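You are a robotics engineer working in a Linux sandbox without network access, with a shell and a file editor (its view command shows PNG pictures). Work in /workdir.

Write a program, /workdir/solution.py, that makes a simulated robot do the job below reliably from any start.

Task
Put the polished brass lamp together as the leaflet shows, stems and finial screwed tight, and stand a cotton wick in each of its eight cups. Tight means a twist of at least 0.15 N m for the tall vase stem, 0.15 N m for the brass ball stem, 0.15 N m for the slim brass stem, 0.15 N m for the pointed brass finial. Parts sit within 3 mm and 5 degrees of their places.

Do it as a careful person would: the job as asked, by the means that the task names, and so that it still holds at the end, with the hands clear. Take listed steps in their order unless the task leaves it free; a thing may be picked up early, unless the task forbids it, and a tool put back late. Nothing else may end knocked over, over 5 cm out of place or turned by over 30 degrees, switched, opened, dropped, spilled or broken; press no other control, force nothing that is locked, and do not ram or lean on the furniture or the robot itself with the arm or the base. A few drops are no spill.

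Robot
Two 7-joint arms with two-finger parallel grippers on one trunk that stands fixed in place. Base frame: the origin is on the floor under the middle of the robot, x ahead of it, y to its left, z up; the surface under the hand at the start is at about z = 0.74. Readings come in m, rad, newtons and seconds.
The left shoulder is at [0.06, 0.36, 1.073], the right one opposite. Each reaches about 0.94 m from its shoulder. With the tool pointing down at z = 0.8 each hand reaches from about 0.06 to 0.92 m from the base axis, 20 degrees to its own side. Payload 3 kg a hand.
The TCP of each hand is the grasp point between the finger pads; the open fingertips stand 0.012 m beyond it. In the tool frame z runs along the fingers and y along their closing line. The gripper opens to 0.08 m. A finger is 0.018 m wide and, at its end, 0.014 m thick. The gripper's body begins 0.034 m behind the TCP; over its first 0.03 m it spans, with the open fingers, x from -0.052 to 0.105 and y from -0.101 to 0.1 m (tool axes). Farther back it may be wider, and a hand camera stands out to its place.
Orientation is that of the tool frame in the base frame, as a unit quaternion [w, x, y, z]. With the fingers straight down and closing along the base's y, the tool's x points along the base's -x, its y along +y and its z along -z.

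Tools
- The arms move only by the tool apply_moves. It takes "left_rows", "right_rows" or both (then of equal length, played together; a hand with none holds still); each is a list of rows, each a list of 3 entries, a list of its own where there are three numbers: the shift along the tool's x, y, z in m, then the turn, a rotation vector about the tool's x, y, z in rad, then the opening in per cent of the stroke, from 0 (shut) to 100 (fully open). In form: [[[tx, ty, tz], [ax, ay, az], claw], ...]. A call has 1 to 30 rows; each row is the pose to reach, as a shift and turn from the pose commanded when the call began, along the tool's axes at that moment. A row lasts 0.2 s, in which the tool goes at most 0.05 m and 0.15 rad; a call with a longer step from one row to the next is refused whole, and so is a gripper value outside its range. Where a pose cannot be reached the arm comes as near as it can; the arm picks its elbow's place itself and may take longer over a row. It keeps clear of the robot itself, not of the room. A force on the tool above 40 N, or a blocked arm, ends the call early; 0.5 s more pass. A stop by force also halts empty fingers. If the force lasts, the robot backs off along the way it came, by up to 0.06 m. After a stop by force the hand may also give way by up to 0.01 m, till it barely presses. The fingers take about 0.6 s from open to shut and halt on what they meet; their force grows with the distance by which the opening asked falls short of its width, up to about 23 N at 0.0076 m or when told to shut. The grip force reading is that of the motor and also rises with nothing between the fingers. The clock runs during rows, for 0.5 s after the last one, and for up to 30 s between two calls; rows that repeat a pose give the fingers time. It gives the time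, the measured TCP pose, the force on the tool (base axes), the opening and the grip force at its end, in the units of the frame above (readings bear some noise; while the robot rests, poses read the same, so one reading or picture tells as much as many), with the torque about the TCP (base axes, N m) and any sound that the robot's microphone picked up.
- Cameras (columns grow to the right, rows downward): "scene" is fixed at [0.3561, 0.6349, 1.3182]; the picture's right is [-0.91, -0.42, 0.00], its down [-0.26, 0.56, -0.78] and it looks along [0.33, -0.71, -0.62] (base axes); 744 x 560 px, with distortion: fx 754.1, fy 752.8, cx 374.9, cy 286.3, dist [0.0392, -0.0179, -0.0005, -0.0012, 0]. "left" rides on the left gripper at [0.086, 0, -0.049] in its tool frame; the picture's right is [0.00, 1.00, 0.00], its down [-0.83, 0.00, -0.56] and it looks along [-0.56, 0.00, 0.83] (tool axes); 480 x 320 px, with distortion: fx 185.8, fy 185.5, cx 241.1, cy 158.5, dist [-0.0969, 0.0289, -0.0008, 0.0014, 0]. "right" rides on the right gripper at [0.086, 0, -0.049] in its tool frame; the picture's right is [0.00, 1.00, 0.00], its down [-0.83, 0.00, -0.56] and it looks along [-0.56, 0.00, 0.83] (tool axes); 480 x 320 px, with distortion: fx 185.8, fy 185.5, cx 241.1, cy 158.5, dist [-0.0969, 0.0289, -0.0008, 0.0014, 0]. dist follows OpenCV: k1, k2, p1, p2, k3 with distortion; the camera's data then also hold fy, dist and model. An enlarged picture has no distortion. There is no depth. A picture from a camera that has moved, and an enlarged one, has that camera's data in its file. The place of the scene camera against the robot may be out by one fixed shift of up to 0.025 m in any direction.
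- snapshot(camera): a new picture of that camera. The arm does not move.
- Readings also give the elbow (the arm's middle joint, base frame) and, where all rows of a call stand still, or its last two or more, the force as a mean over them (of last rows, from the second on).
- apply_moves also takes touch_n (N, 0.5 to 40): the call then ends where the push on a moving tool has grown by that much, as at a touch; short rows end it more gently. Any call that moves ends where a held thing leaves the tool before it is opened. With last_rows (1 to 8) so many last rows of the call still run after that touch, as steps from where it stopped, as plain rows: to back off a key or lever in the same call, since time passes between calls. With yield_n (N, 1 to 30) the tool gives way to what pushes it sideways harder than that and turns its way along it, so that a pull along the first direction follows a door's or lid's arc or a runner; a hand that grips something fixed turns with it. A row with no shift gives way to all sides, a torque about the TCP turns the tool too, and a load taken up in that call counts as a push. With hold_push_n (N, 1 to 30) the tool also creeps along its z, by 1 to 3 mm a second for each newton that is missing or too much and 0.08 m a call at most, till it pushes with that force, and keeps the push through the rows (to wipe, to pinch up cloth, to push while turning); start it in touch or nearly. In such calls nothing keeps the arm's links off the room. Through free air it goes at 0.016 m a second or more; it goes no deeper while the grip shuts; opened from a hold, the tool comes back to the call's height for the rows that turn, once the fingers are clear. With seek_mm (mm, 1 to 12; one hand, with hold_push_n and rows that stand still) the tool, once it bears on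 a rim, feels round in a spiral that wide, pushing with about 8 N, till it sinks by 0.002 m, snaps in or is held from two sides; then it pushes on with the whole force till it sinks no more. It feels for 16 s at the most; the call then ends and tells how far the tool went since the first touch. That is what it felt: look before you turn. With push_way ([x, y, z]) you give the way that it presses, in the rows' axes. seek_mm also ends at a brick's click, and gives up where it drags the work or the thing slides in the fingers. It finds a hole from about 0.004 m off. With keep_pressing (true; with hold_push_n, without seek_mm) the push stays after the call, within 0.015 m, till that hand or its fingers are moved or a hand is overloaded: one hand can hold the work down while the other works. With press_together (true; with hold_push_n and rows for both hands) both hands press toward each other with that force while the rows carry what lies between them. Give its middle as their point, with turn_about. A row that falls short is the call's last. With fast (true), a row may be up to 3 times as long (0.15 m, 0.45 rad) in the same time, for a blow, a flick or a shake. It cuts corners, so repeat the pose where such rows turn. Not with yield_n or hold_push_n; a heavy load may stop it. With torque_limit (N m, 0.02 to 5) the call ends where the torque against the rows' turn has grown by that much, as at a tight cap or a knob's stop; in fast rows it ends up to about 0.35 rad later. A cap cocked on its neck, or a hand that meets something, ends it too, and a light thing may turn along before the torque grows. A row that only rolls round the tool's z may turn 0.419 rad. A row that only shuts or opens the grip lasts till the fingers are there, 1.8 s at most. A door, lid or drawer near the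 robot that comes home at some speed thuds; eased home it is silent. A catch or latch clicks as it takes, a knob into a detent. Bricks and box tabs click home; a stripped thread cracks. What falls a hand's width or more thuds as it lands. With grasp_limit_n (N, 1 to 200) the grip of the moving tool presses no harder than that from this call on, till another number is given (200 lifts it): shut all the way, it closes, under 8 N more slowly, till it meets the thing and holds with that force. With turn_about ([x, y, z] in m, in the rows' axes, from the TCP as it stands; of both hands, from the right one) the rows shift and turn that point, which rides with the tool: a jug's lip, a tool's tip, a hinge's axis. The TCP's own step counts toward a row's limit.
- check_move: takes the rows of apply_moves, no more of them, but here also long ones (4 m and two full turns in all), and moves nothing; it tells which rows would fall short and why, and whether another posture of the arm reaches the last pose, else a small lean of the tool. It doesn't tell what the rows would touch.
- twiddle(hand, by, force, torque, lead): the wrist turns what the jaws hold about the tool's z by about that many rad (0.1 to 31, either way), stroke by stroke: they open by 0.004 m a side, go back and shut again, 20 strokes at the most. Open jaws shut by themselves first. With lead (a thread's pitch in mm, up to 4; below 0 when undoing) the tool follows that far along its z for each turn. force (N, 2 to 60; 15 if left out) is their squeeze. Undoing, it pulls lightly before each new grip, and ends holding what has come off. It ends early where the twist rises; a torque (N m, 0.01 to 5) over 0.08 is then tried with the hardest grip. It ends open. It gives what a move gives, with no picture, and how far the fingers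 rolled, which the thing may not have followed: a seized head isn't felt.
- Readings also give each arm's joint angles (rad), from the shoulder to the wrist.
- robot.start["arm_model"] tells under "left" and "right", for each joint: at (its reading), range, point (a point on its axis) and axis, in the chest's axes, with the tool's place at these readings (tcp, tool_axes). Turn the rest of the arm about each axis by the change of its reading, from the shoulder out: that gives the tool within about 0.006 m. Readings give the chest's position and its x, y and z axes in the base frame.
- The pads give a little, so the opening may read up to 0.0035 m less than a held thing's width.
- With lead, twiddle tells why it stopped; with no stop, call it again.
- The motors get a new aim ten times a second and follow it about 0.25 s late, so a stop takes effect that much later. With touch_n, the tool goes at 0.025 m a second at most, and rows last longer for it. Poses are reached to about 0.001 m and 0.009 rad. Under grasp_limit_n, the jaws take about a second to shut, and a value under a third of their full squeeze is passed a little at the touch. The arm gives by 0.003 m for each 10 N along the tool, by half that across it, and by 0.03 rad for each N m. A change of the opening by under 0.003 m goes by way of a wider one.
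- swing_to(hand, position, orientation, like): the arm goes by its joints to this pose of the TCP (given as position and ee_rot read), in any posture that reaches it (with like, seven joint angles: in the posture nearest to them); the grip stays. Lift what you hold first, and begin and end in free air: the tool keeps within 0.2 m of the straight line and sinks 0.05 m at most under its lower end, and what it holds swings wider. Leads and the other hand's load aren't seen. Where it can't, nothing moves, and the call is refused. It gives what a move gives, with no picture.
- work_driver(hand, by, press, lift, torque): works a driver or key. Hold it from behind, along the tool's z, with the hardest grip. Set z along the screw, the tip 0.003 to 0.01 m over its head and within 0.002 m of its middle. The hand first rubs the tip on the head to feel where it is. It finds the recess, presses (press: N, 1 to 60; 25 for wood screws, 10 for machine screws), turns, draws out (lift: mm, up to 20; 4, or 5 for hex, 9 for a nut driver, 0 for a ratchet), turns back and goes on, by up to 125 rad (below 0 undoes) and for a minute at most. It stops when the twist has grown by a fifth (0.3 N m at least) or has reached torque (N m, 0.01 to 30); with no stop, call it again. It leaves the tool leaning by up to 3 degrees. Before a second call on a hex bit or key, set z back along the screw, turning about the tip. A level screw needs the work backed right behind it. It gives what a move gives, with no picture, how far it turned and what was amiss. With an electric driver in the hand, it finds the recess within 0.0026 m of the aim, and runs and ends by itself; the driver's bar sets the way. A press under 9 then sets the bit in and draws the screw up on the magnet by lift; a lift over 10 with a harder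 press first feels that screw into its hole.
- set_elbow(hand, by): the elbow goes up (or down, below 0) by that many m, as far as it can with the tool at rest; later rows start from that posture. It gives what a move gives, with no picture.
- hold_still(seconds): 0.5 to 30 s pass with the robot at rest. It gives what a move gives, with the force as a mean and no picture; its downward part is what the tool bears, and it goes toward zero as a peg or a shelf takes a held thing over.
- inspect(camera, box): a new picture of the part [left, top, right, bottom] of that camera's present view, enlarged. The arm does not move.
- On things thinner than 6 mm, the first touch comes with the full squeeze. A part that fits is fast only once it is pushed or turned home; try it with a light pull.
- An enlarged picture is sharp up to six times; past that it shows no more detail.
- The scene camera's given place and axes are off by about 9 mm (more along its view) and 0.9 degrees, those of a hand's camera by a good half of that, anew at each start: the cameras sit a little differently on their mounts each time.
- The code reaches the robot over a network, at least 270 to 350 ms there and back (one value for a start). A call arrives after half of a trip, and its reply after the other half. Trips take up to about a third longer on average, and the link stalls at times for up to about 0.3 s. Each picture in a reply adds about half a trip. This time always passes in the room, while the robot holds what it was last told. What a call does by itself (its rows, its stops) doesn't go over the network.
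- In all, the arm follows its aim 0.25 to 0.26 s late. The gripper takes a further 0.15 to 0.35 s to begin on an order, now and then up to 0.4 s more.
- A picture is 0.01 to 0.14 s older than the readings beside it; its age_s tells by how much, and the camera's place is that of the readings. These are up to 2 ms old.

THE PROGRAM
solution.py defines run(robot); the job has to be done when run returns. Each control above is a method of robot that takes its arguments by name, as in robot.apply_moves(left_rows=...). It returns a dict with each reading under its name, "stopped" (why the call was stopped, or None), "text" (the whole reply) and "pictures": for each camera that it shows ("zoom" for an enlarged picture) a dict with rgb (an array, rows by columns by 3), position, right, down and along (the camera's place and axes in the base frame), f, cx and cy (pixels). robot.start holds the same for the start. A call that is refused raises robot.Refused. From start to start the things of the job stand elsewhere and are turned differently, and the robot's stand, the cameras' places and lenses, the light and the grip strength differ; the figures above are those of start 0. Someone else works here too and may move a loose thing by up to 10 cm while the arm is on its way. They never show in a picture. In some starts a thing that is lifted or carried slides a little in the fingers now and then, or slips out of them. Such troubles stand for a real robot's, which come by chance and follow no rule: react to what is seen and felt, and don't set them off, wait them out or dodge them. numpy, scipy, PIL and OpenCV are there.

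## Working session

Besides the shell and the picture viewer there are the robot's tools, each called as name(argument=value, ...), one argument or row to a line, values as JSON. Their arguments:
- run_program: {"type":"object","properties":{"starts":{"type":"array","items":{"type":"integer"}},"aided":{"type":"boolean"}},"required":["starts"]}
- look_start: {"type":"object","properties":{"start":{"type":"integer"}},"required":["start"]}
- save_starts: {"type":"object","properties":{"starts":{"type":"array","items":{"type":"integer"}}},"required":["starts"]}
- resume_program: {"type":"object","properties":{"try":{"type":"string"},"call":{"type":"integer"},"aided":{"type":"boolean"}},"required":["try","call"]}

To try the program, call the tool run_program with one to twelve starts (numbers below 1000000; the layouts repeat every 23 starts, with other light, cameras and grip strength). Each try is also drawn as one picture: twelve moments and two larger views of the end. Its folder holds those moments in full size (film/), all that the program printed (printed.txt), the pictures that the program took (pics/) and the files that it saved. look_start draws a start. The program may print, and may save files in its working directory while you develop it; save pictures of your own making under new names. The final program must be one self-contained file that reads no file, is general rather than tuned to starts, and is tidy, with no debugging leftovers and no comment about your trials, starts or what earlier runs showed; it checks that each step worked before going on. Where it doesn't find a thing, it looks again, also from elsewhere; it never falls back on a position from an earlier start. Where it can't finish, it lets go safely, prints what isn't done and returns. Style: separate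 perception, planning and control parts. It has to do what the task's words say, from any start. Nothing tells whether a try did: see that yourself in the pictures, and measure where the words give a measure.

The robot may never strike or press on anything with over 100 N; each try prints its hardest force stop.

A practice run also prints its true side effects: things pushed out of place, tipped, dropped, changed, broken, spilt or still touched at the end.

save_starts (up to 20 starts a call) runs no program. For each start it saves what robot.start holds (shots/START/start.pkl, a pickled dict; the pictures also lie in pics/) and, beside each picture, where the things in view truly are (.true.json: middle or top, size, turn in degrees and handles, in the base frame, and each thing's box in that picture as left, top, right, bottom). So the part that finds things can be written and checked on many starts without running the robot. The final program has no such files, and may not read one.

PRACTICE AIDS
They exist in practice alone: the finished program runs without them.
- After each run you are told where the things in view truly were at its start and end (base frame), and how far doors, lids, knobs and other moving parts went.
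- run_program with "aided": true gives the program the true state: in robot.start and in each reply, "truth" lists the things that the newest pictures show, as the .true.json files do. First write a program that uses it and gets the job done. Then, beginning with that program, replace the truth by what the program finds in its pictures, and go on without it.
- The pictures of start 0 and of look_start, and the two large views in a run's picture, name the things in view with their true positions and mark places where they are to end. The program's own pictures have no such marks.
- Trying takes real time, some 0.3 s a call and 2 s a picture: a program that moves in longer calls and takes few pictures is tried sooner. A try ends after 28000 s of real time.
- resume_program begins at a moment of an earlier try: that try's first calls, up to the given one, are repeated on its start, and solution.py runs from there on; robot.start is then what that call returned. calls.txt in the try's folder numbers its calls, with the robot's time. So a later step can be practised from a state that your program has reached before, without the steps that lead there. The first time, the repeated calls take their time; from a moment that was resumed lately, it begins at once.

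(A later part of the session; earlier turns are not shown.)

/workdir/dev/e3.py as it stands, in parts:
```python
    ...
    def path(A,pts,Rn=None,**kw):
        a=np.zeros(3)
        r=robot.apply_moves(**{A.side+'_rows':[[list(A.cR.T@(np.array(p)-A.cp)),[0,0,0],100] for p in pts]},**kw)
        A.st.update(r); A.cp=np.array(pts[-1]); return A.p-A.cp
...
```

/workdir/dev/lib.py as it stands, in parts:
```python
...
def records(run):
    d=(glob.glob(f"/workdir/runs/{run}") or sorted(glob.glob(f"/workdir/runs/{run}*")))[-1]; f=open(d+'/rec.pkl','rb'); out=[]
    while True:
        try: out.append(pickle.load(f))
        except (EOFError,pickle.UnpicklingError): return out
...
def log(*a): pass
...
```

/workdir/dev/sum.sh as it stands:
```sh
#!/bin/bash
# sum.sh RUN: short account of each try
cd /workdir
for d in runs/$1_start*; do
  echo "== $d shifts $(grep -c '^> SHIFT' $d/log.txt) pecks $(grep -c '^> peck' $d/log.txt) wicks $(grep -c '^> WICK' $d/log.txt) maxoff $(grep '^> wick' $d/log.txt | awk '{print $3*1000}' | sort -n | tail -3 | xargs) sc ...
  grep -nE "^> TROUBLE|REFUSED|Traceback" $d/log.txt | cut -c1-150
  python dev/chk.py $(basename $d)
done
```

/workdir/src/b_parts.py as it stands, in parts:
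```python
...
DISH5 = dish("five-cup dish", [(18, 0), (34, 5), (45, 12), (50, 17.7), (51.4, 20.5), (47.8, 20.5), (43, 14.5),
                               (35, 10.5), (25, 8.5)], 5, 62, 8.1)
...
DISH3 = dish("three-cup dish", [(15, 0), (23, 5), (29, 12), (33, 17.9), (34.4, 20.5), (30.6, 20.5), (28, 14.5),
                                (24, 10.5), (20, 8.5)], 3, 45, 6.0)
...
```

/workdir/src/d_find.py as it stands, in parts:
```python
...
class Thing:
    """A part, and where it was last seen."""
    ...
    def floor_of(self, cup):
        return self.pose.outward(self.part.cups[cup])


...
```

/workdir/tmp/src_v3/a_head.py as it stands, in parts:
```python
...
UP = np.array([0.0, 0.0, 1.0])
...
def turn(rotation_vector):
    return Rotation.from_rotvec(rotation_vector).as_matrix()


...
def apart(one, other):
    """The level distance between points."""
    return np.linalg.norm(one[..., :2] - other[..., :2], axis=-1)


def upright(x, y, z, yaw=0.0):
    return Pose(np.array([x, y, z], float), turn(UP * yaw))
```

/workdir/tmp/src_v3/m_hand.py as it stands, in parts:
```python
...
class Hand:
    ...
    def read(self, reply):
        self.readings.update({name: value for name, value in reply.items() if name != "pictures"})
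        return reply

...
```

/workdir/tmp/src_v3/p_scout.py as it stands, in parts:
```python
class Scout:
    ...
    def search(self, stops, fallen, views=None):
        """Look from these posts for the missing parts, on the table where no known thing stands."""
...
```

run_program(
  starts=[33,36,37,39,40,42],
  aided=true,
)

```text
start 33: the program ran to its end; ended at 887 s after 402 calls; force stops 0; side effects: none; picture: runs/020_start33/film.png
truly, at the start (base frame, m): brass lamp foot middle [0.678, -0.077, 0.778], turned 89.0 degrees; brass bell collar middle [0.434, -0.035, 0.75], turned -9.0 degrees; flat brass ring middle [0.472, -0.384, 0.747], turned -114.0 degrees; five-cup oil dish middle [0.677, 0.141, 0.754], turned 115.0 degrees; three-cup oil dish middle [0.444, 0.095, 0.754], turned -106.0 degrees; cotton wick middle [0.526, -0.222, 0.757], turned -66.0 degrees; cotton wick middle [0.552, 0.027, 0.757], turned -3.0 degrees; cotton wick middle [0.602, -0.277, 0.757], turned -24.0 degrees; cotton wick middle [0.756, -0.381, 0.761], turned 81.0 degrees; cotton wick middle [0.626, -0.228, 0.757], turned 173.0 degrees; cotton wick middle [0.518, -0.104, 0.757], turned -132.0 degrees; cotton wick middle [0.787, -0.171, 0.757], turned 98.0 degrees; cotton wick middle [0.782, -0.023, 0.757], turned 35.0 degrees; tall vase stem middle [0.551, -0.281, 0.785], turned 165.0 degrees; brass ball stem middle [0.618, -0.403, 0.779], turned 165.0 degrees; slim brass stem middle [0.618, 0.287, 0.79], turned 170.0 degrees
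truly, at the end (base frame, m): brass lamp foot middle [0.621, -0.029, 0.778], turned 100.0 degrees; brass bell collar middle [0.621, -0.03, 0.795], turned 14.0 degrees; flat brass ring middle [0.472, -0.384, 0.747], turned -114.0 degrees; five-cup oil dish middle [0.677, 0.141, 0.754], turned 115.0 degrees; three-cup oil dish middle [0.444, 0.095, 0.754], turned -106.0 degrees; cotton wick middle [0.463, -0.193, 0.749], turned -10.0 degrees; cotton wick middle [0.532, 0.169, 0.757], turned 47.0 degrees; cotton wick middle [0.602, -0.277, 0.757], turned -24.0 degrees; cotton wick middle [0.756, -0.38, 0.761], turned 81.0 degrees; cotton wick middle [0.626, -0.228, 0.757], turned 173.0 degrees; cotton wick middle [0.518, -0.104, 0.757], turned -132.0 degrees; cotton wick middle [0.622, -0.33, 0.757], turned -142.0 degrees; cotton wick middle [0.572, 0.21, 0.757], turned 66.0 degrees; tall vase stem middle [0.527, -0.198, 0.757], turned -160.0 degrees; brass ball stem middle [0.618, -0.403, 0.779], turned 165.0 degrees; slim brass stem middle [0.618, 0.287, 0.79], turned 170.0 degrees
Stopped: the tall vase stem was not found.
Not done: the tall vase stem is not on the lamp; the flat ring is not on the lamp; the ball stem is not on the lamp; the five-cup dish is not on the lamp; the slim stem is not on the lamp; the three-cup dish is not on the lamp; the finial is not on the lamp; 8 of the cups have no wick.

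start 36: the program ran to its end; ended at 2043 s after 708 calls; force stops 0; side effects: none; picture: runs/020_start36/film.png
truly, at the start (base frame, m): brass lamp foot middle [0.702, -0.106, 0.778], turned 167.0 degrees; brass bell collar middle [0.564, 0.06, 0.75], turned 72.0 degrees; flat brass ring middle [0.541, -0.218, 0.747], turned -4.0 degrees; five-cup oil dish middle [0.774, 0.086, 0.754], turned -92.0 degrees; three-cup oil dish middle [0.849, 0.252, 0.754], turned 55.0 degrees; cotton wick middle [0.541, -0.04, 0.757], turned -170.0 degrees; cotton wick middle [0.817, -0.082, 0.757], turned -6.0 degrees; cotton wick middle [0.751, -0.358, 0.761], turned 39.0 degrees; cotton wick middle [0.593, -0.127, 0.757], turned -50.0 degrees; cotton wick middle [0.511, -0.121, 0.757], turned -165.0 degrees; cotton wick middle [0.459, -0.338, 0.757], turned -20.0 degrees; cotton wick middle [0.577, -0.446, 0.757], turned 46.0 degrees; cotton wick middle [0.451, -0.241, 0.757], turned 170.0 degrees; tall vase stem middle [0.627, -0.285, 0.785], turned -114.0 degrees; brass ball stem middle [0.646, -0.391, 0.779], turned -3.0 degrees; slim brass stem middle [0.64, 0.106, 0.79], turned 36.0 degrees
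truly, at the end (base frame, m): brass lamp foot middle [0.631, -0.039, 0.778], turned 175.0 degrees; brass bell collar middle [0.632, -0.039, 0.795], turned 16.0 degrees; flat brass ring middle [0.631, -0.039, 0.877], turned 39.0 degrees; five-cup oil dish middle [0.626, -0.039, 0.938], turned -88.0 degrees; three-cup oil dish middle [0.638, -0.049, 1.028], turned 33.0 degrees; cotton wick middle [0.572, -0.042, 0.956], turned 168.0 degrees; cotton wick middle [0.682, -0.001, 0.956], turned -177.0 degrees; cotton wick middle [0.616, -0.098, 0.956], turned -63.0 degrees; cotton wick middle [0.611, 0.02, 0.956], turned 173.0 degrees; cotton wick middle [0.656, -0.077, 1.046], turned -36.0 degrees; cotton wick middle [0.684, -0.072, 0.956], turned 176.0 degrees; tall vase stem middle [0.631, -0.039, 0.85], turned -88.0 degrees; brass ball stem middle [0.631, -0.039, 0.923], turned 14.0 degrees; slim brass stem middle [0.631, -0.039, 1.002], turned 80.0 degrees; pointed brass finial middle [0.631, -0.039, 1.074], turned 170.0 degrees; long-stemmed strainer middle [0.584, -0.537, 0.801], turned 90.0 degrees
The lamp is together and has a wick in each cup.

start 37: the program ran to its end; ended at 1987 s after 652 calls; force stops 0; side effects: none; picture: runs/020_start37/film.png
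truly, at the start (base frame, m): brass lamp foot middle [0.749, -0.034, 0.778], turned 64.0 degrees; brass bell collar middle [0.527, 0.105, 0.75], turned -105.0 degrees; flat brass ring middle [0.563, -0.217, 0.747], turned 53.0 degrees; five-cup oil dish middle [0.775, 0.162, 0.754], turned -104.0 degrees; three-cup oil dish middle [0.511, 0.291, 0.754], turned -29.0 degrees; cotton wick middle [0.567, -0.033, 0.757], turned 150.0 degrees; cotton wick middle [0.607, -0.037, 0.757], turned -2.0 degrees; cotton wick middle [0.674, -0.31, 0.757], turned -174.0 degrees; cotton wick middle [0.423, -0.226, 0.757], turned 19.0 degrees; cotton wick middle [0.493, -0.246, 0.757], turned -76.0 degrees; cotton wick middle [0.455, -0.291, 0.757], turned 144.0 degrees; cotton wick middle [0.651, -0.214, 0.757], turned -105.0 degrees; cotton wick middle [0.902, -0.244, 0.757], turned -102.0 degrees; tall vase stem middle [0.56, 0.023, 0.785], turned 125.0 degrees; brass ball stem middle [0.581, -0.101, 0.779], turned 20.0 degrees; slim brass stem middle [0.616, 0.135, 0.79], turned 61.0 degrees
truly, at the end (base frame, m): brass lamp foot middle [0.661, -0.001, 0.778], turned 57.0 degrees; brass bell collar middle [0.661, -0.001, 0.795], turned -123.0 degrees; flat brass ring middle [0.661, -0.001, 0.877], turned 63.0 degrees; five-cup oil dish middle [0.658, 0.005, 0.938], turned -153.0 degrees; three-cup oil dish middle [0.651, -0.007, 1.028], turned -56.0 degrees; cotton wick middle [0.632, 0.054, 0.956], turned 113.0 degrees; cotton wick middle [0.6, -0.01, 0.956], turned -62.0 degrees; cotton wick middle [0.623, -0.026, 1.046], turned -25.0 degrees; cotton wick middle [0.716, -0.028, 0.956], turned -122.0 degrees; cotton wick middle [0.651, -0.062, 0.956], turned -148.0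 degrees; tall vase stem middle [0.661, -0.001, 0.85], turned 96.0 degrees; brass ball stem middle [0.661, -0.001, 0.923], turned 1.0 degrees; slim brass stem middle [0.661, -0.001, 1.002], turned 61.0 degrees; long-stemmed strainer middle [0.584, -0.437, 0.801], turned 90.0 degrees; cream laundry tray middle [0.579, 0.578, 0.757], turned -90.0 degrees; round-bellied steamer pot middle [0.659, -0.591, 0.795], turned -90.0 degrees
The lamp is together and has a wick in each cup.

start 39: the program ran to its end; ended at 2128 s after 722 calls; force stops 0; side effects: none; picture: runs/020_start39/film.png
truly, at the start (base frame, m): brass lamp foot middle [0.703, -0.094, 0.778], turned 90.0 degrees; brass bell collar middle [0.509, 0.064, 0.75], turned 178.0 degrees; flat brass ring middle [0.453, -0.24, 0.747], turned -39.0 degrees; five-cup oil dish middle [0.703, 0.068, 0.754], turned -90.0 degrees; three-cup oil dish middle [0.568, 0.228, 0.754], turned -89.0 degrees; cotton wick middle [0.546, -0.136, 0.757], turned 61.0 degrees; cotton wick middle [0.443, -0.152, 0.757], turned 93.0 degrees; cotton wick middle [0.789, -0.196, 0.757], turned -144.0 degrees; cotton wick middle [0.563, -0.235, 0.757], turned -4.0 degrees; cotton wick middle [0.8, -0.004, 0.757], turned 169.0 degrees; cotton wick middle [0.588, -0.436, 0.757], turned 103.0 degrees; cotton wick middle [0.742, -0.504, 0.757], turned 51.0 degrees; cotton wick middle [0.61, -0.274, 0.757], turned -39.0 degrees; tall vase stem middle [0.573, -0.045, 0.785], turned -142.0 degrees; brass ball stem middle [0.554, -0.344, 0.779], turned -160.0 degrees; slim brass stem middle [0.826, 0.175, 0.79], turned 44.0 degrees
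truly, at the end (base frame, m): brass lamp foot middle [0.54, 0.062, 0.778], turned 105.0 degrees; brass bell collar middle [0.54, 0.062, 0.795], turned 162.0 degrees; flat brass ring middle [0.54, 0.063, 0.877], turned -30.0 degrees; five-cup oil dish middle [0.545, 0.059, 0.938], turned 50.0 degrees; three-cup oil dish middle [0.529, 0.058, 1.028], turned -72.0 degrees; cotton wick middle [0.478, 0.067, 0.956], turned 77.0 degrees; cotton wick middle [0.518, 0.005, 0.956], turned 169.0 degrees; cotton wick middle [0.549, 0.105, 1.046], turned -84.0 degrees; cotton wick middle [0.592, 0.097, 0.956], turned 22.0 degrees; cotton wick middle [0.587, 0.024, 0.956], turned -157.0 degrees; cotton wick middle [0.496, 0.047, 1.046], turned -2.0 degrees; cotton wick middle [0.574, 0.032, 1.046], turned 51.0 degrees; cotton wick middle [0.524, 0.123, 0.956], turned -12.0 degrees; tall vase stem middle [0.54, 0.062, 0.85], turned -159.0 degrees; brass ball stem middle [0.54, 0.062, 0.923], turned -135.0 degrees; slim brass stem middle [0.54, 0.062, 1.002], turned 4.0 degrees
The lamp is together and has a wick in each cup.

start 40: the program ran to its end; ended at 1955 s after 671 calls; force stops 0; side effects: none; picture: runs/020_start40/film.png
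truly, at the start (base frame, m): brass lamp foot middle [0.659, -0.013, 0.778], turned 91.0 degrees; brass bell collar middle [0.839, 0.344, 0.75], turned -162.0 degrees; flat brass ring middle [0.477, -0.221, 0.747], turned -28.0 degrees; five-cup oil dish middle [0.693, 0.169, 0.754], turned -171.0 degrees; three-cup oil dish middle [0.443, 0.266, 0.754], turned -90.0 degrees; cotton wick middle [0.78, 0.059, 0.757], turned -102.0 degrees; cotton wick middle [0.628, -0.335, 0.757], turned 42.0 degrees; cotton wick middle [0.55, -0.023, 0.757], turned -125.0 degrees; cotton wick middle [0.753, -0.229, 0.761], turned -153.0 degrees; cotton wick middle [0.562, -0.172, 0.757], turned -149.0 degrees; cotton wick middle [0.806, -0.292, 0.757], turned 105.0 degrees; cotton wick middle [0.667, -0.118, 0.757], turned 42.0 degrees; cotton wick middle [0.586, -0.228, 0.757], turned -16.0 degrees; tall vase stem middle [0.471, 0.045, 0.785], turned 92.0 degrees; brass ball stem middle [0.473, -0.092, 0.779], turned 102.0 degrees; slim brass stem middle [0.549, 0.319, 0.79], turned 94.0 degrees
truly, at the end (base frame, m): brass lamp foot middle [0.659, -0.013, 0.778], turned 88.0 degrees; brass bell collar middle [0.659, -0.013, 0.795], turned 163.0 degrees; flat brass ring middle [0.66, -0.013, 0.877], turned -19.0 degrees; five-cup oil dish middle [0.658, -0.006, 0.938], turned -159.0 degrees; three-cup oil dish middle [0.649, -0.008, 1.028], turned -111.0 degrees; cotton wick middle [0.694, 0.016, 1.046], turned -112.0 degrees; cotton wick middle [0.638, 0.046, 0.956], turned -46.0 degrees; cotton wick middle [0.644, -0.071, 0.956], turned -125.0 degrees; cotton wick middle [0.708, 0.027, 0.956], turned -170.0 degrees; cotton wick middle [0.667, -0.056, 1.046], turned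 -34.0 degrees; cotton wick middle [0.711, -0.046, 0.956], turned -49.0 degrees; cotton wick middle [0.599, -0.015, 0.956], turned -68.0 degrees; tall vase stem middle [0.659, -0.013, 0.85], turned 87.0 degrees; brass ball stem middle [0.659, -0.013, 0.923], turned 88.0 degrees; slim brass stem middle [0.659, -0.013, 1.002], turned 17.0 degrees; pointed brass finial middle [0.659, -0.013, 1.074], turned -101.0 degrees
The lamp is together and has a wick in each cup.

start 42: the program ran to its end; ended at 1830 s after 606 calls; force stops 0; side effects: none; picture: runs/020_start42/film.png
truly, at the start (base frame, m): brass lamp foot middle [0.636, 0.005, 0.778], turned 86.0 degrees; brass bell collar middle [0.557, 0.167, 0.75], turned 8.0 degrees; flat brass ring middle [0.564, -0.21, 0.747], turned 3.0 degrees; five-cup oil dish middle [0.694, 0.172, 0.754], turned 93.0 degrees; three-cup oil dish middle [0.454, 0.295, 0.754], turned -178.0 degrees; cotton wick middle [0.6, -0.313, 0.757], turned -23.0 degrees; cotton wick middle [0.739, -0.008, 0.757], turned -29.0 degrees; cotton wick middle [0.778, 0.05, 0.757], turned -97.0 degrees; cotton wick middle [0.428, -0.146, 0.757], turned -38.0 degrees; cotton wick middle [0.793, -0.202, 0.757], turned 89.0 degrees; cotton wick middle [0.631, -0.179, 0.757], turned 15.0 degrees; cotton wick middle [0.641, -0.255, 0.757], turned -119.0 degrees; cotton wick middle [0.367, -0.155, 0.757], turned -129.0 degrees; tall vase stem middle [0.469, -0.023, 0.785], turned 47.0 degrees; brass ball stem middle [0.532, -0.311, 0.779], turned -51.0 degrees; slim brass stem middle [0.536, 0.386, 0.79], turned 10.0 degrees
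truly, at the end (base frame, m): brass lamp foot middle [0.636, 0.006, 0.778], turned 84.0 degrees; brass bell collar middle [0.635, 0.005, 0.795], turned -44.0 degrees; flat brass ring middle [0.635, 0.006, 0.877], turned 13.0 degrees; five-cup oil dish middle [0.641, 0.004, 0.938], turned 69.0 degrees; three-cup oil dish middle [0.638, 0.017, 1.028], turned 164.0 degrees; cotton wick middle [0.666, -0.025, 1.046], turned 48.0 degrees; cotton wick middle [0.601, 0.057, 0.956], turned -69.0 degrees; cotton wick middle [0.674, 0.053, 0.956], turned -147.0 degrees; cotton wick middle [0.576, -0.01, 0.956], turned -39.0 degrees; cotton wick middle [0.647, 0.049, 1.046], turned 99.0 degrees; cotton wick middle [0.693, -0.016, 0.956], turned 3.0 degrees; cotton wick middle [0.632, -0.056, 0.956], turned -120.0 degrees; cotton wick middle [0.589, -0.005, 1.046], turned 11.0 degrees; tall vase stem middle [0.636, 0.006, 0.85], turned 46.0 degrees; brass ball stem middle [0.636, 0.006, 0.923], turned 14.0 degrees; slim brass stem middle [0.636, 0.006, 1.002], turned -33.0 degrees
The lamp is together and has a wick in each cup.
```

```bash
cd /workdir && dev/sum.sh 020; grep -n "PART tall" runs/020_start33/log.txt; awk '/PART tall/{f=1} f' runs/020_start33/log.txt | cut -c1-230 | grep -v "snapshot" | head -120
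```

```text
== runs/020_start33 shifts 4 pecks 4 wicks 0 maxoff  screwed 
287:> TROUBLE Lost the bell collar has slipped out of the fingers
360:> TROUBLE Lost the tall vase stem has slipped out of the fingers
== runs/020_start36 shifts 5 pecks 8 wicks 10 maxoff 1.574 1.647 1.976 screwed TT TT TT TT
219:> TROUBLE Lost the finial has slipped out of the fingers
347:> TROUBLE Lost the flat ring has slipped out of the fingers
833:> TROUBLE Lost the cotton wick is not where it was
877:> TROUBLE Lost the cotton wick has slipped out of the fingers
708 apply [ 0.631 -0.039] [(5, 38, [(-177, -2.9, 1, 0, 0), (-104, -1.1, 1.9, 0, 0), (-32, 0.4, 2.3, 0, 0), (37, 1.6, -1.4, 0, 0), (109, 0.3, -1.4, 0, 0)]), (3, 63, [(-177, -1, -0.3, 0, 0), (-57, 0.5, 0.3, 0, 0), (62, 0.2, -0.5, 0, 0)])]
== runs/020_start37 shifts 4 pecks 12 wicks 8 maxoff 0.7778 0.822 1.047 screwed TT TT TT TT
615:> TROUBLE NoWay the slim stem can't be set down as it is held
652 apply [ 0.661 -0.001] [(5, 45, [(-172, -0.3, -0.7, 0, 0), (-99, -0.2, -0.3, 0, 0), (-26, -0.7, 0.9, 0, 0), (46, 0.2, 1.4, 0, 0), (118, 0.2, 0.9, 0, 0)]), (3, 94, [(-147, 0.5, -0.5, 0, 0), (-25, -0.7, 0.5, 0, 0), (95, 0.2, 0.8, 0, 0)])]
== runs/020_start39 shifts 6 pecks 13 wicks 9 maxoff 1.599 1.603 1.683 screwed TT TT TT TT
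169:> TROUBLE Lost the five-cup dish has slipped out of the fingers
561:> TROUBLE Lost the cotton wick has slipped out of the fingers
722 apply [0.54  0.062] [(5, 32, [(-111, -0.9, 1, 0, 0), (-39, -1.6, 1.1, 0, 0), (34, 0.7, 2.1, 0, 0), (105, 1.1, 0.8, 0, 0), (175, 0.2, -0.7, 0, 0)]), (3, 78, [(-161, 1.5, 0.6, 0, 0), (-41, 0.3, 0.5, 0, 0), (78, -1.1, 0.1, 0, 0)])]
== runs/020_start40 shifts 4 pecks 14 wicks 8 maxoff 1.175 1.352 1.355 screwed TT TT TT TT
660:> TROUBLE Trouble the slim stem sticks on the stud
671 apply [ 0.659 -0.013] [(5, 39, [(-178, -2, -1.2, 0, 0), (-105, -2.1, 0.5, 0, 0), (-32, -0.4, 0.6, 0, 0), (39, 1.3, 0.2, 0, 0), (110, 0.6, -1.5, 0, 0)]), (3, 39, [(-79, -1.3, 1.2, 0, 0), (40, 0.5, 0.5, 0, 0), (155, -0.7, -3.5, 0, 0)])]
== runs/020_start42 shifts 2 pecks 11 wicks 8 maxoff 1.535 1.549 1.83 screwed TT TT TT TT
606 apply [0.636 0.006] [(5, 51, [(-165, 0.1, -0.1, 0, 0), (-94, 0.1, -0.7, 0, 0), (-21, -0.9, -0.1, 0, 0), (51, -1.6, 0, 0, 0), (124, -0.1, 1.6, 0, 0)]), (3, 74, [(-167, 3.3, -0.6, 0, 0), (-46, -1.9, 0, 0, 0), (76, -0.6, 1.3, 0, 0)])]
344:> PART tall_vase_stem[ 551.3 -280.5  740. ] right 0.3468
> PART tall_vase_stem[ 551.3 -280.5  740. ] right 0.3468
#279 642s apply l n19 [0.3784, 0.4378, 1.1007] F [-0.1, -0.8, -0.9] w 0.0697 0.0  
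#280 646s apply r n12 [0.5508, -0.2788, 0.9119] F [0.8, 0.6, 0.9] w 0.0456 0.0  
#281 inspect
> sight tall_vase_stem[ 551.3 -280.5  740. ] P[ 552.  -280.2  740. ][ 0.  0. -0.] 0.9331
#282 651s apply r n19 [0.5519, -0.2805, 0.8368] F [-0.4, -0.4, 1.5] w 0.0456 0.0 {'touch_n': 6} 
#283 inspect
> sight tall_vase_stem[ 552.  -280.2  740. ] P[ 552.1 -280.   740. ][ 0.  0. -0.] 0.8609
> both tall_vase_stem[ 552.  -280.1  740. ] P[ 552.  -280.1  740. ][ 0.  0. -0.]
#284 655s apply r n9 [0.5521, -0.2811, 0.8025] F [0.0, 0.0, -0.1] w 0.0456 0.2 {'touch_n': 6} 
#285 657s apply r n1 [0.5521, -0.2809, 0.8028] F [0.6, 0.9, 0.0] w 0.0308 43.7 {'grasp_limit_n': 200} 
#286 inspect
> gripped tall_vase_stem[ 552.  -280.1  740. ] P[ 552.1 -280.1  740. ][ 0.  0. -0.] 0.6565
> held tall_vase_stem[ 551.9 -280.2  739.9] P[-0.2  1.  62.9][  0.2  -0.1 -10.1]
#287 660s apply r n7 [0.5516, -0.2806, 0.8102] F [0.3, -0.9, -3.8] w 0.0308 44.0  
#288 662s apply r n10 [0.5523, -0.2806, 0.9083] F [0.1, 0.5, 0.7] w 0.0 33.4  ['stopped in row 9 (right hand): the held thing left the tool; the commanded pose is now the measured one']
> TROUBLE Lost the tall vase stem has slipped out of the fingers
#289 664s apply r n5 [0.5523, -0.2804, 0.9117] F [0.9, -0.4, -0.3] w 0.0 32.5  
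== checkpoint 289 cpu 130
#290 671s apply r n26 [0.4923, -0.2808, 0.9462] F [0.2, -0.3, 0.0] w 0.0797 0.1  
#291 inspect
> confirm tall_vase_stem[ 552.3 -279.9  740. ] P[ 550.8 -259.4  740. ][ 0.  0. -0.] 0.01546
#292 678s apply r n28 [0.5223, -0.2788, 0.9142] F [0.2, -0.1, 1.2] w 0.0797 0.1  
#293 inspect
> confirm tall_vase_stem[ 552.3 -279.9  740. ] P[ 552.9 -279.3  740. ][ 0.  0. -0.] 0
#294 682s apply r n9 [0.5494, -0.2997, 1.0793] F [-0.1, -0.7, -0.2] w 0.0797 0.0  
#296 685s apply r n8 [0.6787, -0.3004, 1.0796] F [0.4, 0.5, 0.3] w 0.0797 0.1  
#298 689s apply r n11 [0.4194, -0.3, 1.079] F [0.2, 0.3, 0.3] w 0.0797 0.0  
#300 692s apply r n10 [0.5502, -0.1194, 1.0802] F [-0.1, 0.4, -0.7] w 0.0797 0.1  
#302 697s apply r n14 [0.5496, -0.48, 1.08] F [-0.5, 0.0, 0.1] w 0.0797 0.0  
#304 701s apply r n14 [0.6812, -0.1205, 1.0811] F [0.0, 0.5, -0.3] w 0.0797 0.0  
#306 705s apply r n11 [0.4207, -0.1195, 1.08] F [0.1, -0.1, 0.0] w 0.0797 0.1  
#308 709s apply r n16 [0.6792, -0.4798, 1.0794] F [0.1, 0.5, -0.8] w 0.0797 0.2  
#310 715s apply r n14 [0.5492, -0.1221, 1.0786] F [0.2, -1.3, -0.2] w 0.0797 0.2  
#311 inspect
#312 723s apply r n14 [0.3797, -0.4394, 1.1016] F [-0.4, -0.2, -0.2] w 0.0797 0.0  
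#313 726s apply l n10 [0.4699, 0.4301, 1.0795] F [0.6, 0.4, 0.8] w 0.0799 0.0  
#315 730s apply l n9 [0.4708, 0.2497, 1.081] F [0.2, -1.0, 0.2] w 0.0799 0.1  
#317 733s apply l n9 [0.4707, 0.07, 1.0822] F [-0.1, 0.3, 0.8] w 0.0799 0.1  
#319 736s apply l n8 [0.6, 0.0695, 1.0791] F [-0.3, -0.6, 0.9] w 0.0799 0.0  
#321 739s apply l n9 [0.6004, 0.2497, 1.0794] F [-0.5, -0.2, -0.6] w 0.0799 0.0  
#323 743s apply l n9 [0.5992, 0.4308, 1.0795] F [-0.4, 0.2, -0.8] w 0.0799 0.1  
#325 746s apply l n8 [0.7304, 0.4295, 1.0798] F [-0.2, -0.6, -0.1] w 0.0799 0.0  
#327 749s apply l n9 [0.7287, 0.2501, 1.0806] F [0.0, 0.4, 0.2] w 0.0799 0.0  
#329 752s apply l n9 [0.7301, 0.0692, 1.0793] F [0.4, 0.4, 0.8] w 0.0799 0.0  
#331 757s apply l n17 [0.3803, 0.441, 1.1001] F [0.3, -0.6, 0.4] w 0.0799 0.1  
#332 759s set_e l n0 [0.3804, 0.4409, 1.1002] F [0.7, 0.2, 0.8] w 0.0799 0.1 {'hand': 'left', 'by': 0.014250607040507068} 
#333 762s apply r n10 [0.4713, -0.4295, 1.0798] F [-0.7, -0.7, 0.4] w 0.0797 0.0  
#335 765s apply r n9 [0.4705, -0.2496, 1.0792] F [-0.4, -0.2, -0.8] w 0.0797 0.1  
#337 768s apply r n9 [0.4703, -0.0698, 1.0793] F [0.4, -0.3, -0.6] w 0.0797 0.0  
#339 772s apply r n8 [0.6, -0.0702, 1.0781] F [-0.4, 0.5, -0.3] w 0.0797 0.0  
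#341 775s apply r n9 [0.6009, -0.2511, 1.0804] F [-0.3, -0.2, 1.0] w 0.0797 0.2  
#343 778s apply r n9 [0.5989, -0.4307, 1.0803] F [-0.3, 0.2, -0.3] w 0.0797 0.0  
#345 782s apply r n8 [0.7307, -0.4291, 1.0813] F [-1.2, 0.0, 0.4] w 0.0797 0.0  
#347 785s apply r n9 [0.7293, -0.2507, 1.0812] F [0.7, 0.0, 0.1] w 0.0797 0.0  
#349 788s apply r n9 [0.7288, -0.0696, 1.0791] F [-0.3, -0.1, 0.3] w 0.0797 0.1  
#351 796s apply r n17 [0.3803, -0.4391, 1.1008] F [0.6, 0.7, 1.2] w 0.0797 0.0  
#352 797s set_e r n0 [0.3806, -0.4388, 1.1008] F [-0.2, 0.1, 1.0] w 0.0797 0.0 {'hand': 'right', 'by': 0.01323722521661197} 
#353 800s apply l n10 [0.3909, 0.509, 1.0798] F [-0.2, 0.2, -0.3] w 0.0799 0.0  
#355 803s apply l n9 [0.3888, 0.33, 1.0802] F [-0.4, 0.7, -0.5] w 0.0799 0.1  
#357 807s apply l n9 [0.3891, 0.1517, 1.08] F [-0.4, 0.3, -0.1] w 0.0799 0.0  
#359 810s apply l n8 [0.5203, 0.1497, 1.0799] F [0.0, -0.1, -0.8] w 0.0799 0.0  
#361 813s apply l n9 [0.5207, 0.3296, 1.0804] F [0.3, 0.3, 0.0] w 0.0799 0.1  
#363 816s apply l n9 [0.5199, 0.5105, 1.0799] F [0.2, 0.6, 0.5] w 0.0799 0.0  
#365 820s apply l n8 [0.6502, 0.5092, 1.0802] F [-0.5, -1.4, -0.4] w 0.0799 0.1  
#367 823s apply l n9 [0.6491, 0.3296, 1.0804] F [-0.6, -1.0, 0.0] w 0.0799 0.0  
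#369 826s apply l n9 [0.6493, 0.1501, 1.081] F [-0.6, 0.4, -0.2] w 0.0799 0.1  
#371 829s apply l n7 [0.7596, 0.15, 1.081] F [0.3, 0.9, -0.5] w 0.0799 0.0  
#373 833s apply l n9 [0.7607, 0.3298, 1.0814] F [-0.1, 0.6, 0.7] w 0.0799 0.0  
#375 836s apply l n9 [0.7589, 0.5099, 1.0783] F [-0.6, 0.3, 1.0] w 0.0799 0.0  
#377 840s apply l n14 [0.3805, 0.4397, 1.1006] F [0.5, 0.2, -0.6] w 0.0799 0.0  
#378 843s apply r n10 [0.3904, -0.5108, 1.0802] F [0.7, 0.8, 0.0] w 0.0797 0.1  
#380 847s apply r n9 [0.389, -0.3304, 1.0801] F [0.2, 0.2, 0.5] w 0.0797 0.1  
#382 850s apply r n9 [0.3913, -0.1493, 1.0805] F [-0.5, 0.6, 0.9] w 0.0797 0.0  
#384 853s apply r n8 [0.52, -0.1498, 1.0801] F [0.0, 0.8, -0.4] w 0.0797 0.0  
#386 856s apply r n9 [0.5198, -0.3302, 1.079] F [0.2, 0.2, 0.3] w 0.0797 0.0  
#388 860s apply r n9 [0.5191, -0.5099, 1.0811] F [-0.9, 0.5, 0.8] w 0.0797 0.1  
#390 863s apply r n8 [0.6494, -0.5105, 1.0788] F [-0.1, 0.3, 0.0] w 0.0797 0.1  
#392 866s apply r n9 [0.6508, -0.3308, 1.0802] F [0.4, 0.2, 0.0] w 0.0797 0.0  
#394 870s apply r n9 [0.6496, -0.149, 1.0798] F [-0.4, 0.8, 0.1] w 0.0797 0.1  
#396 873s apply r n7 [0.7591, -0.1501, 1.0821] F [0.2, 0.0, 0.2] w 0.0797 0.1  
#398 876s apply r n9 [0.7605, -0.3296, 1.0791] F [-0.5, 0.7, -0.5] w 0.0797 0.1  
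#400 879s apply r n9 [0.7606, -0.5106, 1.0804] F [0.4, -0.7, -0.4] w 0.0797 0.0  
== checkpoint 401 cpu 146
#402 887s apply r n14 [0.3799, -0.4398, 1.0993] F [0.2, 0.3, 0.3] w 0.0797 0.2  
cpu 145.70323237600002
```

View /workdir/runs/020_start33/film.png

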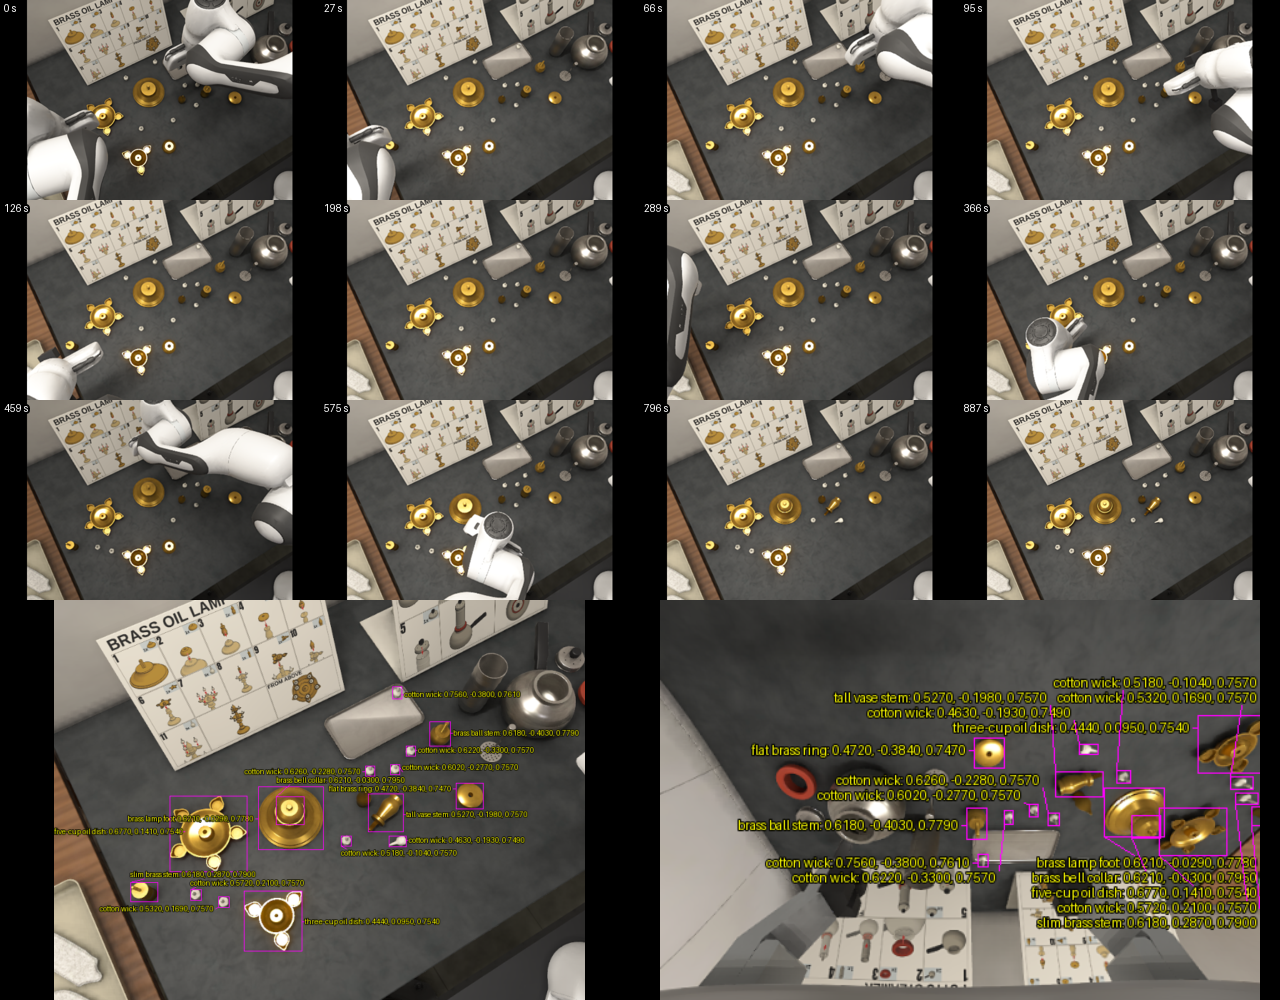

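```bash
cd /workdir && sed -n 72,112p src/p_scout.py; cat > dev/w1.py <<'E'
"""true wick offsets in the tool frame, right after placing"""
exec(open('/workdir/dev/lib.py').read())
import re
def bboxoff(part,yaw):
    pts=[]
    for c in part.cups:
        a=np.arctan2(c[1],c[0]); r=np.hypot(*c[:2]); pts+=[c[:2]+.0151*np.array([np.cos(t),np.sin(t)]) for t in np.linspace(0,6.28,40)]+[(r+.0226)*np.array([np.cos(a),np.sin(a)])]
    pts+=[part.solids[0].radius*np.array([np.cos(t),np.sin(t)]) for t in np.linspace(0,6.28,60)]
    pts=np.array(pts); return turn(UP*yaw)[:2,:2]@((pts.max(0)+pts.min(0))/2)
A=[]
for d in sorted(glob.glob('/workdir/runs/019_*')+glob.glob('/workdir/runs/020_*')):
    R=records(os.path.basename(d)); L=open(d+'/log.txt').read().split('\n'); rows=[]
    for i,l in enumerate(L):
        if not l.startswith('> cup'): continue
        m=re.match(r'#(\d+) \S+ apply (.)',L[i+2]) if i+2<len(L) else None
        if not m: continue
        n=int(m.group(1)); side='left' if m.group(2)=='l' else 'right'; r=R[n][2]; T=r['truth']
        q=r[side+'_ee_rot']; ax=Rotation.from_quat(q[1:]+q[:1]).as_matrix(); at=np.array(r[side+'_position'])
        part,name=(DISH5,'five-cup oil dish') if at[2]<1.05 else (DISH3,'three-cup oil dish')
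        t=next((t for t in T if t['name']==name),None); st=[s['centre'][:2] for s in T if s['name'] in('tall vase stem','brass ball stem','brass lamp foot')]
        if not t or not st: continue
        yaw=np.radians(t['yaw']-90); c1=np.mean(st,0); c2=np.array(t['centre'][:2])-bboxoff(part,yaw)
        dish=Thing(part,upright(*(c1+c2)/2,t['foot_top_z'][0],yaw))
        fl=min((dish.floor_of(c) for c in range(len(part.cups))),key=lambda f:apart(f,at))
        w=[x for x in T if 'wick' in x['name'] and np.linalg.norm(np.array(x['centre'])-fl-UP*.0176)<.008]
        if not w: continue
        e=np.r_[np.array(w[0]['centre'][:2])-fl[:2],0]; y=ax[:,1]; x=np.cross(y,-UP)
        cup=np.array(re.search(r'\[(.*?)\]',l).group(1).split(),float)
        chk=next((k for k in L[i:i+8] if k.startswith('> wick')),'0 0 0')
        pitch=np.arcsin(ax[2,0])
        rows.append((side=='left',part is DISH5,pitch,e@x*1e3,e@y*1e3,cup@x,cup@y,float(chk.split()[2])*1e3,np.linalg.norm(c2-c1)*1e3))
    if rows:
        rows=np.array(rows); A.append(rows)
        print(os.path.basename(d),*['%s x %.1f y %.1f |'%('L' if s else 'R',*rows[rows[:,0]==s][:,3:5].mean(0)) for s in (1,0) if (rows[:,0]==s).any()],'max %.1f'%np.hypot(rows[:,3],rows[:,4]).max(),'dishoff %.1f'%rows[:,8].mean())
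A=np.concatenate(A); np.save('/workdir/tmp/w1.npy',A)
print(A.mean(0).round(2),A.std(0).round(2)); print(np.corrcoef(A[:,[2,3,4,5,6]].T).round(2))
for k in (0,1): print(A[A[:,1]==k].mean(0).round(2))
print(np.sort(np.hypot(A[:,3],A[:,4]))[-10:].round(1))
E
python dev/w1.py; for r in 019_start28:593 020_start37:615 020_start40:660; do n=${r#*:}; echo == $r; sed -n $((n-22)),$((n))p runs/${r%:*}/log.txt | cut -c1-200; done
```

```text
                view = hand.zoom_on(things, 0.02)
                results.append([recognise(thing, view, self.bench.hiding(thing)) for thing in things])
        return results

    def examine_wicks(self, spots, stops, fallen):
        """Add those of the missing wicks to the bench that are at these spots."""
        count = self.bench.missing.count(WICK)
        guesses = [[Thing(WICK, pose) for pose in postures(WICK, spot, fallen)] for spot in spots]
        known = [thing for thing in self.bench.things if thing.part is WICK]
        self.bench.loose += surest_wicks(self.examine(guesses, stops), known)[:count]

    def search(self, stops, fallen, views=None):
        """Look from these posts for the missing parts, on the table where no known thing stands."""
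        bench, views = self.bench, views or self.sweep(stops)
        for view in views:
            view.blockers += [*bench.clutter.boards, Cover(view, bench.things)]

        def allowed(spot):
            return not covered(spot, bench.things) and all(board.distance(spot) > 0 for board in bench.clutter.boards)

        kinds = [part for part in BRASS_PARTS if part in bench.missing]
        guesses = [[thing for score, thing in options[:20 if fallen else 3] if score > options[0][0] - 0.2]
                   for options in guess_brass(views, kinds, fallen) if allowed(options[0][1].pose.at)]
        bench.loose += [thing for _, thing in share_out(self.examine(guesses, stops), 0.45)]
        count = bench.missing.count(WICK)
        spots = wick_spots(views, allowed, 0.15 if fallen else 0.4) if count else []
        spots = [bench.clutter.ground(spot) for spot in spots]
        for batch in (spots[:count], spots[count:count + 6]):
            if WICK in bench.missing:
                self.examine_wicks(batch, stops, fallen)

    def search_dishes(self):
        """Look for missing wicks in the dishes, which they may have fallen into."""
        for dish in [thing for thing in self.bench.things if thing.part.cups]:
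            for stop in self.bench.vantages(dish, 3):
                for hand in self.visit([stop] * (WICK in self.bench.missing)):
                    others = [thing for thing in self.bench.things if thing.part is WICK]
                    self.examine_wicks(pale_spots(dish, hand.zoom_on([dish], 0.01), others), [stop], True)

    def search_on(self, place, fallen):
        """Look for the missing parts from the posts near a place, and then from others till all are found."""
019_start25 R x 0.0 y 0.6 | max 2.3 dishoff 3.0
019_start27 L x -0.1 y -0.4 | R x 0.5 y -0.1 | max 2.5 dishoff 2.6
019_start28 L x 0.8 y 0.6 | R x -0.6 y 0.9 | max 2.5 dishoff 3.3
019_start29 L x -0.3 y -1.5 | R x -0.0 y -0.6 | max 2.4 dishoff 2.3
019_start31 L x -1.1 y 0.2 | R x -1.2 y -0.7 | max 3.0 dishoff 2.9
019_start32 L x -0.7 y -2.1 | R x 0.0 y -0.8 | max 3.0 dishoff 2.5
020_start36 L x -0.5 y 0.3 | R x -0.1 y 0.2 | max 1.9 dishoff 3.0
020_start37 R x -0.0 y 1.3 | max 2.4 dishoff 1.8
020_start39 R x -0.6 y 0.3 | max 3.2 dishoff 2.7
020_start40 L x 0.8 y 1.5 | R x -0.7 y 0.6 | max 3.1 dishoff 2.6
020_start42 L x -1.1 y 0.2 | R x -0.7 y 0.4 | max 3.1 dishoff 3.2
[ 0.21  0.62  0.02 -0.32  0.14  0.01 -0.01  0.78  2.74] [0.41 0.49 0.15 1.27 1.22 0.48 0.43 0.43 1.  ]
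[[ 1.    0.01  0.1  -0.02 -0.15]
 [ 0.01  1.   -0.02  0.46  0.  ]
 [ 0.1  -0.02  1.   -0.1   0.2 ]
 [-0.02  0.46 -0.1   1.   -0.15]
 [-0.15  0.    0.2  -0.15  1.  ]]
[ 0.15  0.    0.09 -0.09 -0.03  0.05 -0.06  0.83  3.69]
[ 0.25  1.   -0.03 -0.46  0.25 -0.02  0.03  0.75  2.15]
[2.7 2.7 2.8 2.8 2.9 3.  3.  3.1 3.1 3.2]
== 019_start28:593
#404 1051s apply r n1 [0.5917, -0.012, 0.9583] F [0.6, 0.7, 1.0] w 0.0327 0.0  
#405 1053s apply r n8 [0.5916, -0.0128, 1.0087] F [0.4, 0.6, -0.7] w 0.0327 0.0  
#406 inspect
> sight cotton_wick[591.1 -12.8 939.2] P[591.3 -12.  939.2][ 0.  0. -0.] 0.9386
> wick 0.0007975 0.002237
== checkpoint 406 cpu 151
> PART slim_stem[809.1 280.5 740. ] left 0.4166
#407 1059s apply r n17 [0.3792, -0.439, 1.1011] F [-0.1, 0.1, 0.2] w 0.0327 0.0  
#408 1063s apply l n17 [0.8103, 0.2816, 0.9201] F [0.1, -0.2, 0.4] w 0.0436 0.1  
#409 inspect
> sight slim_stem[809.1 280.5 740. ] P[808.8 280.5 740. ][ 0.  0. -0.] 0.8501
#410 1069s apply l n19 [0.8097, 0.2802, 0.8445] F [0.9, -0.7, 0.0] w 0.0436 0.1 {'touch_n': 6} 
#411 inspect
> sight slim_stem[808.8 280.5 740. ] P[809.1 280.3 740. ][ 0.  0. -0.] 0.8585
> both slim_stem[808.9 280.4 740. ] P[808.9 280.4 740. ][ 0.  0. -0.]
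#412 1072s apply l n10 [0.8083, 0.2801, 0.8072] F [0.6, -0.3, 0.1] w 0.0436 0.1 {'touch_n': 6} 
#413 1074s apply l n1 [0.8082, 0.2802, 0.8072] F [0.0, 0.8, 1.1] w 0.0293 34.4 {'grasp_limit_n': 200} 
#414 inspect
> gripped slim_stem[808.9 280.4 740. ] P[808.7 280.4 740. ][ 0.  0. -0.] 0.9152
> held slim_stem[809.  279.8 740. ] P[-0.7 -0.2 67.2][ 0.1  0.  10. ]
#415 1077s apply l n7 [0.8086, 0.2803, 0.8148] F [-0.7, -0.2, -1.5] w 0.0293 33.7  
#416 1080s apply l n10 [0.8083, 0.2802, 0.9208] F [-0.9, 1.2, -3.1] w 0.0293 33.6  
> TROUBLE NoWay the slim stem can't be set down as it is held
== 020_start37:615
#416 1128s apply r n1 [0.6586, -0.0622, 0.9589] F [-0.1, 0.6, -0.2] w 0.0323 0.1  
#417 1130s apply r n8 [0.6596, -0.0622, 1.0088] F [0.9, -0.1, 0.2] w 0.0323 0.0  
#418 inspect
> sight cotton_wick[658.8 -61.8 939.2] P[658.  -62.3 939.2][ 0.  0. -0.] 1
> wick 0.000822 0.004925
== checkpoint 418 cpu 153
> PART slim_stem[616.  134.1 740. ] left 1.23
#419 1135s apply r n16 [0.3813, -0.4422, 1.1006] F [-0.7, 0.1, 0.3] w 0.0323 0.0  
#420 1140s apply l n19 [0.6167, 0.1349, 0.9167] F [-1.1, 0.1, -0.2] w 0.0443 0.0  
#421 inspect
> sight slim_stem[616.  134.1 740. ] P[615.7 133.5 740. ][0. 0. 0.] 0.7939
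#422 1146s apply l n19 [0.6155, 0.1354, 0.8449] F [-0.4, 0.2, -0.9] w 0.0443 0.2 {'touch_n': 6} 
#423 inspect
> sight slim_stem[615.7 133.5 740. ] P[615.5 133.3 740. ][0. 0. 0.] 0.8052
> both slim_stem[615.6 133.4 740. ] P[615.6 133.4 740. ][0. 0. 0.]
#424 1150s apply l n10 [0.6157, 0.1326, 0.8071] F [0.1, 0.4, 0.5] w 0.0443 0.1 {'touch_n': 6} 
#425 1152s apply l n1 [0.6159, 0.1328, 0.8074] F [-0.4, 0.0, 0.4] w 0.029 41.7 {'grasp_limit_n': 200} 
#426 inspect
> gripped slim_stem[615.6 133.4 740. ] P[615.2 132.7 740. ][0. 0. 0.] 0.5759
> held slim_stem[615.6 132.5 740.5] P[ 0.  -0.3 66.9][ 0.1 -0.1 49.8]
#427 1155s apply l n7 [0.6156, 0.133, 0.8158] F [0.7, 0.1, -1.9] w 0.029 41.9  
#428 1158s apply l n10 [0.6159, 0.1332, 0.9179] F [1.1, -0.1, -2.1] w 0.029 41.9  
> TROUBLE NoWay the slim stem can't be set down as it is held
== 020_start40:660
#446 1156s apply l n10 [0.5492, 0.3183, 0.9183] F [0.3, -0.8, -2.7] w 0.0288 25.8  
#447 1162s apply l n23 [0.6605, -0.0115, 1.0718] F [0.1, 0.1, -2.5] w 0.0288 25.6  
#448 inspect
> hold slim_stem[ 661.   -11.  1003.2] P[ 660.9  -11.1 1002.7][  0.2  -0.1 -29.9] 0.7653 0.6081 0.0006062 P[ 0.  -0.1 69.2][-0.1 -0.1  0.1]
#449 inspect
> sight five-cup_dish[660.6 -11.5 924. ] P[660.4 -12.2 924. ][ 0.   0.  39.8] 0.7301
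#450 1166s apply l n6 [0.661, -0.0118, 1.0574] F [1.0, -0.4, -3.2] w 0.0288 25.9  
#451 inspect
> hold slim_stem[661.3 -11.3 987.9] P[661.2 -11.4 987.2][  0.2  -0.1 -29.9] 0.7761 0.5944 0.0006732 P[ 0.  -0.1 69.3][-0.1 -0.1  0.1]
#452 1169s apply l n7 [0.6606, -0.0132, 1.0363] F [0.2, 0.0, 2.5] w 0.0053 25.7  
#453 1170s apply l n11 [0.6606, -0.0132, 1.0363] F [0.7, -0.6, -1.7] w 0.0053 25.9 {'touch_n': 2.5} ['stopped in row 4 (left hand): the force on the tool changed by as much as was asked; the commanded
> peck True [ 0.42 -0.9   4.68]
#454 1172s apply l n6 [0.6606, -0.0134, 1.0402] F [0.5, -0.4, -2.0] w 0.0053 25.1  
#455 inspect
> hold slim_stem[661.  -13.  971.4] P[661.1 -12.8 962.6][  0.1  -0.1 -30. ] 0.5025 0.08302 0.008743 P[ 0.   0.2 77.4][-0.1 -0.1  0.1]
#456 1175s apply l n5 [0.66, -0.0121, 1.0444] F [0.3, 0.0, -1.5] w 0.0053 25.6  
#457 1178s apply l n11 [0.6603, -0.0132, 1.0365] F [1.7, -2.3, -2.1] w 0.0053 25.7 {'touch_n': 2.5} ['stopped in row 11 (left hand): the force on the tool changed by as much as was asked; the commande
> peck True [ 0.09 -0.69 -3.86]
#458 1180s apply l n3 [0.6604, -0.0133, 1.0365] F [0.4, -0.5, -1.5] w 0.0053 25.8 {'touch_n': 5} ['stopped in row 3 (left hand): the force on the tool changed by as much as was asked; the commanded po
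> rest [ 0.19 -0.79 -3.86] 0.00339
#459 1181s apply l n3 [0.6604, -0.0133, 1.0365] F [1.5, -0.3, -1.7] w 0.0053 26.0 {'touch_n': 8} ['stopped in row 3 (left hand): the force on the tool changed by as much as was asked; the commanded po
> rest [ 0.19 -0.79 -3.86] 0.00339
> TROUBLE Trouble the slim stem sticks on the stud
```

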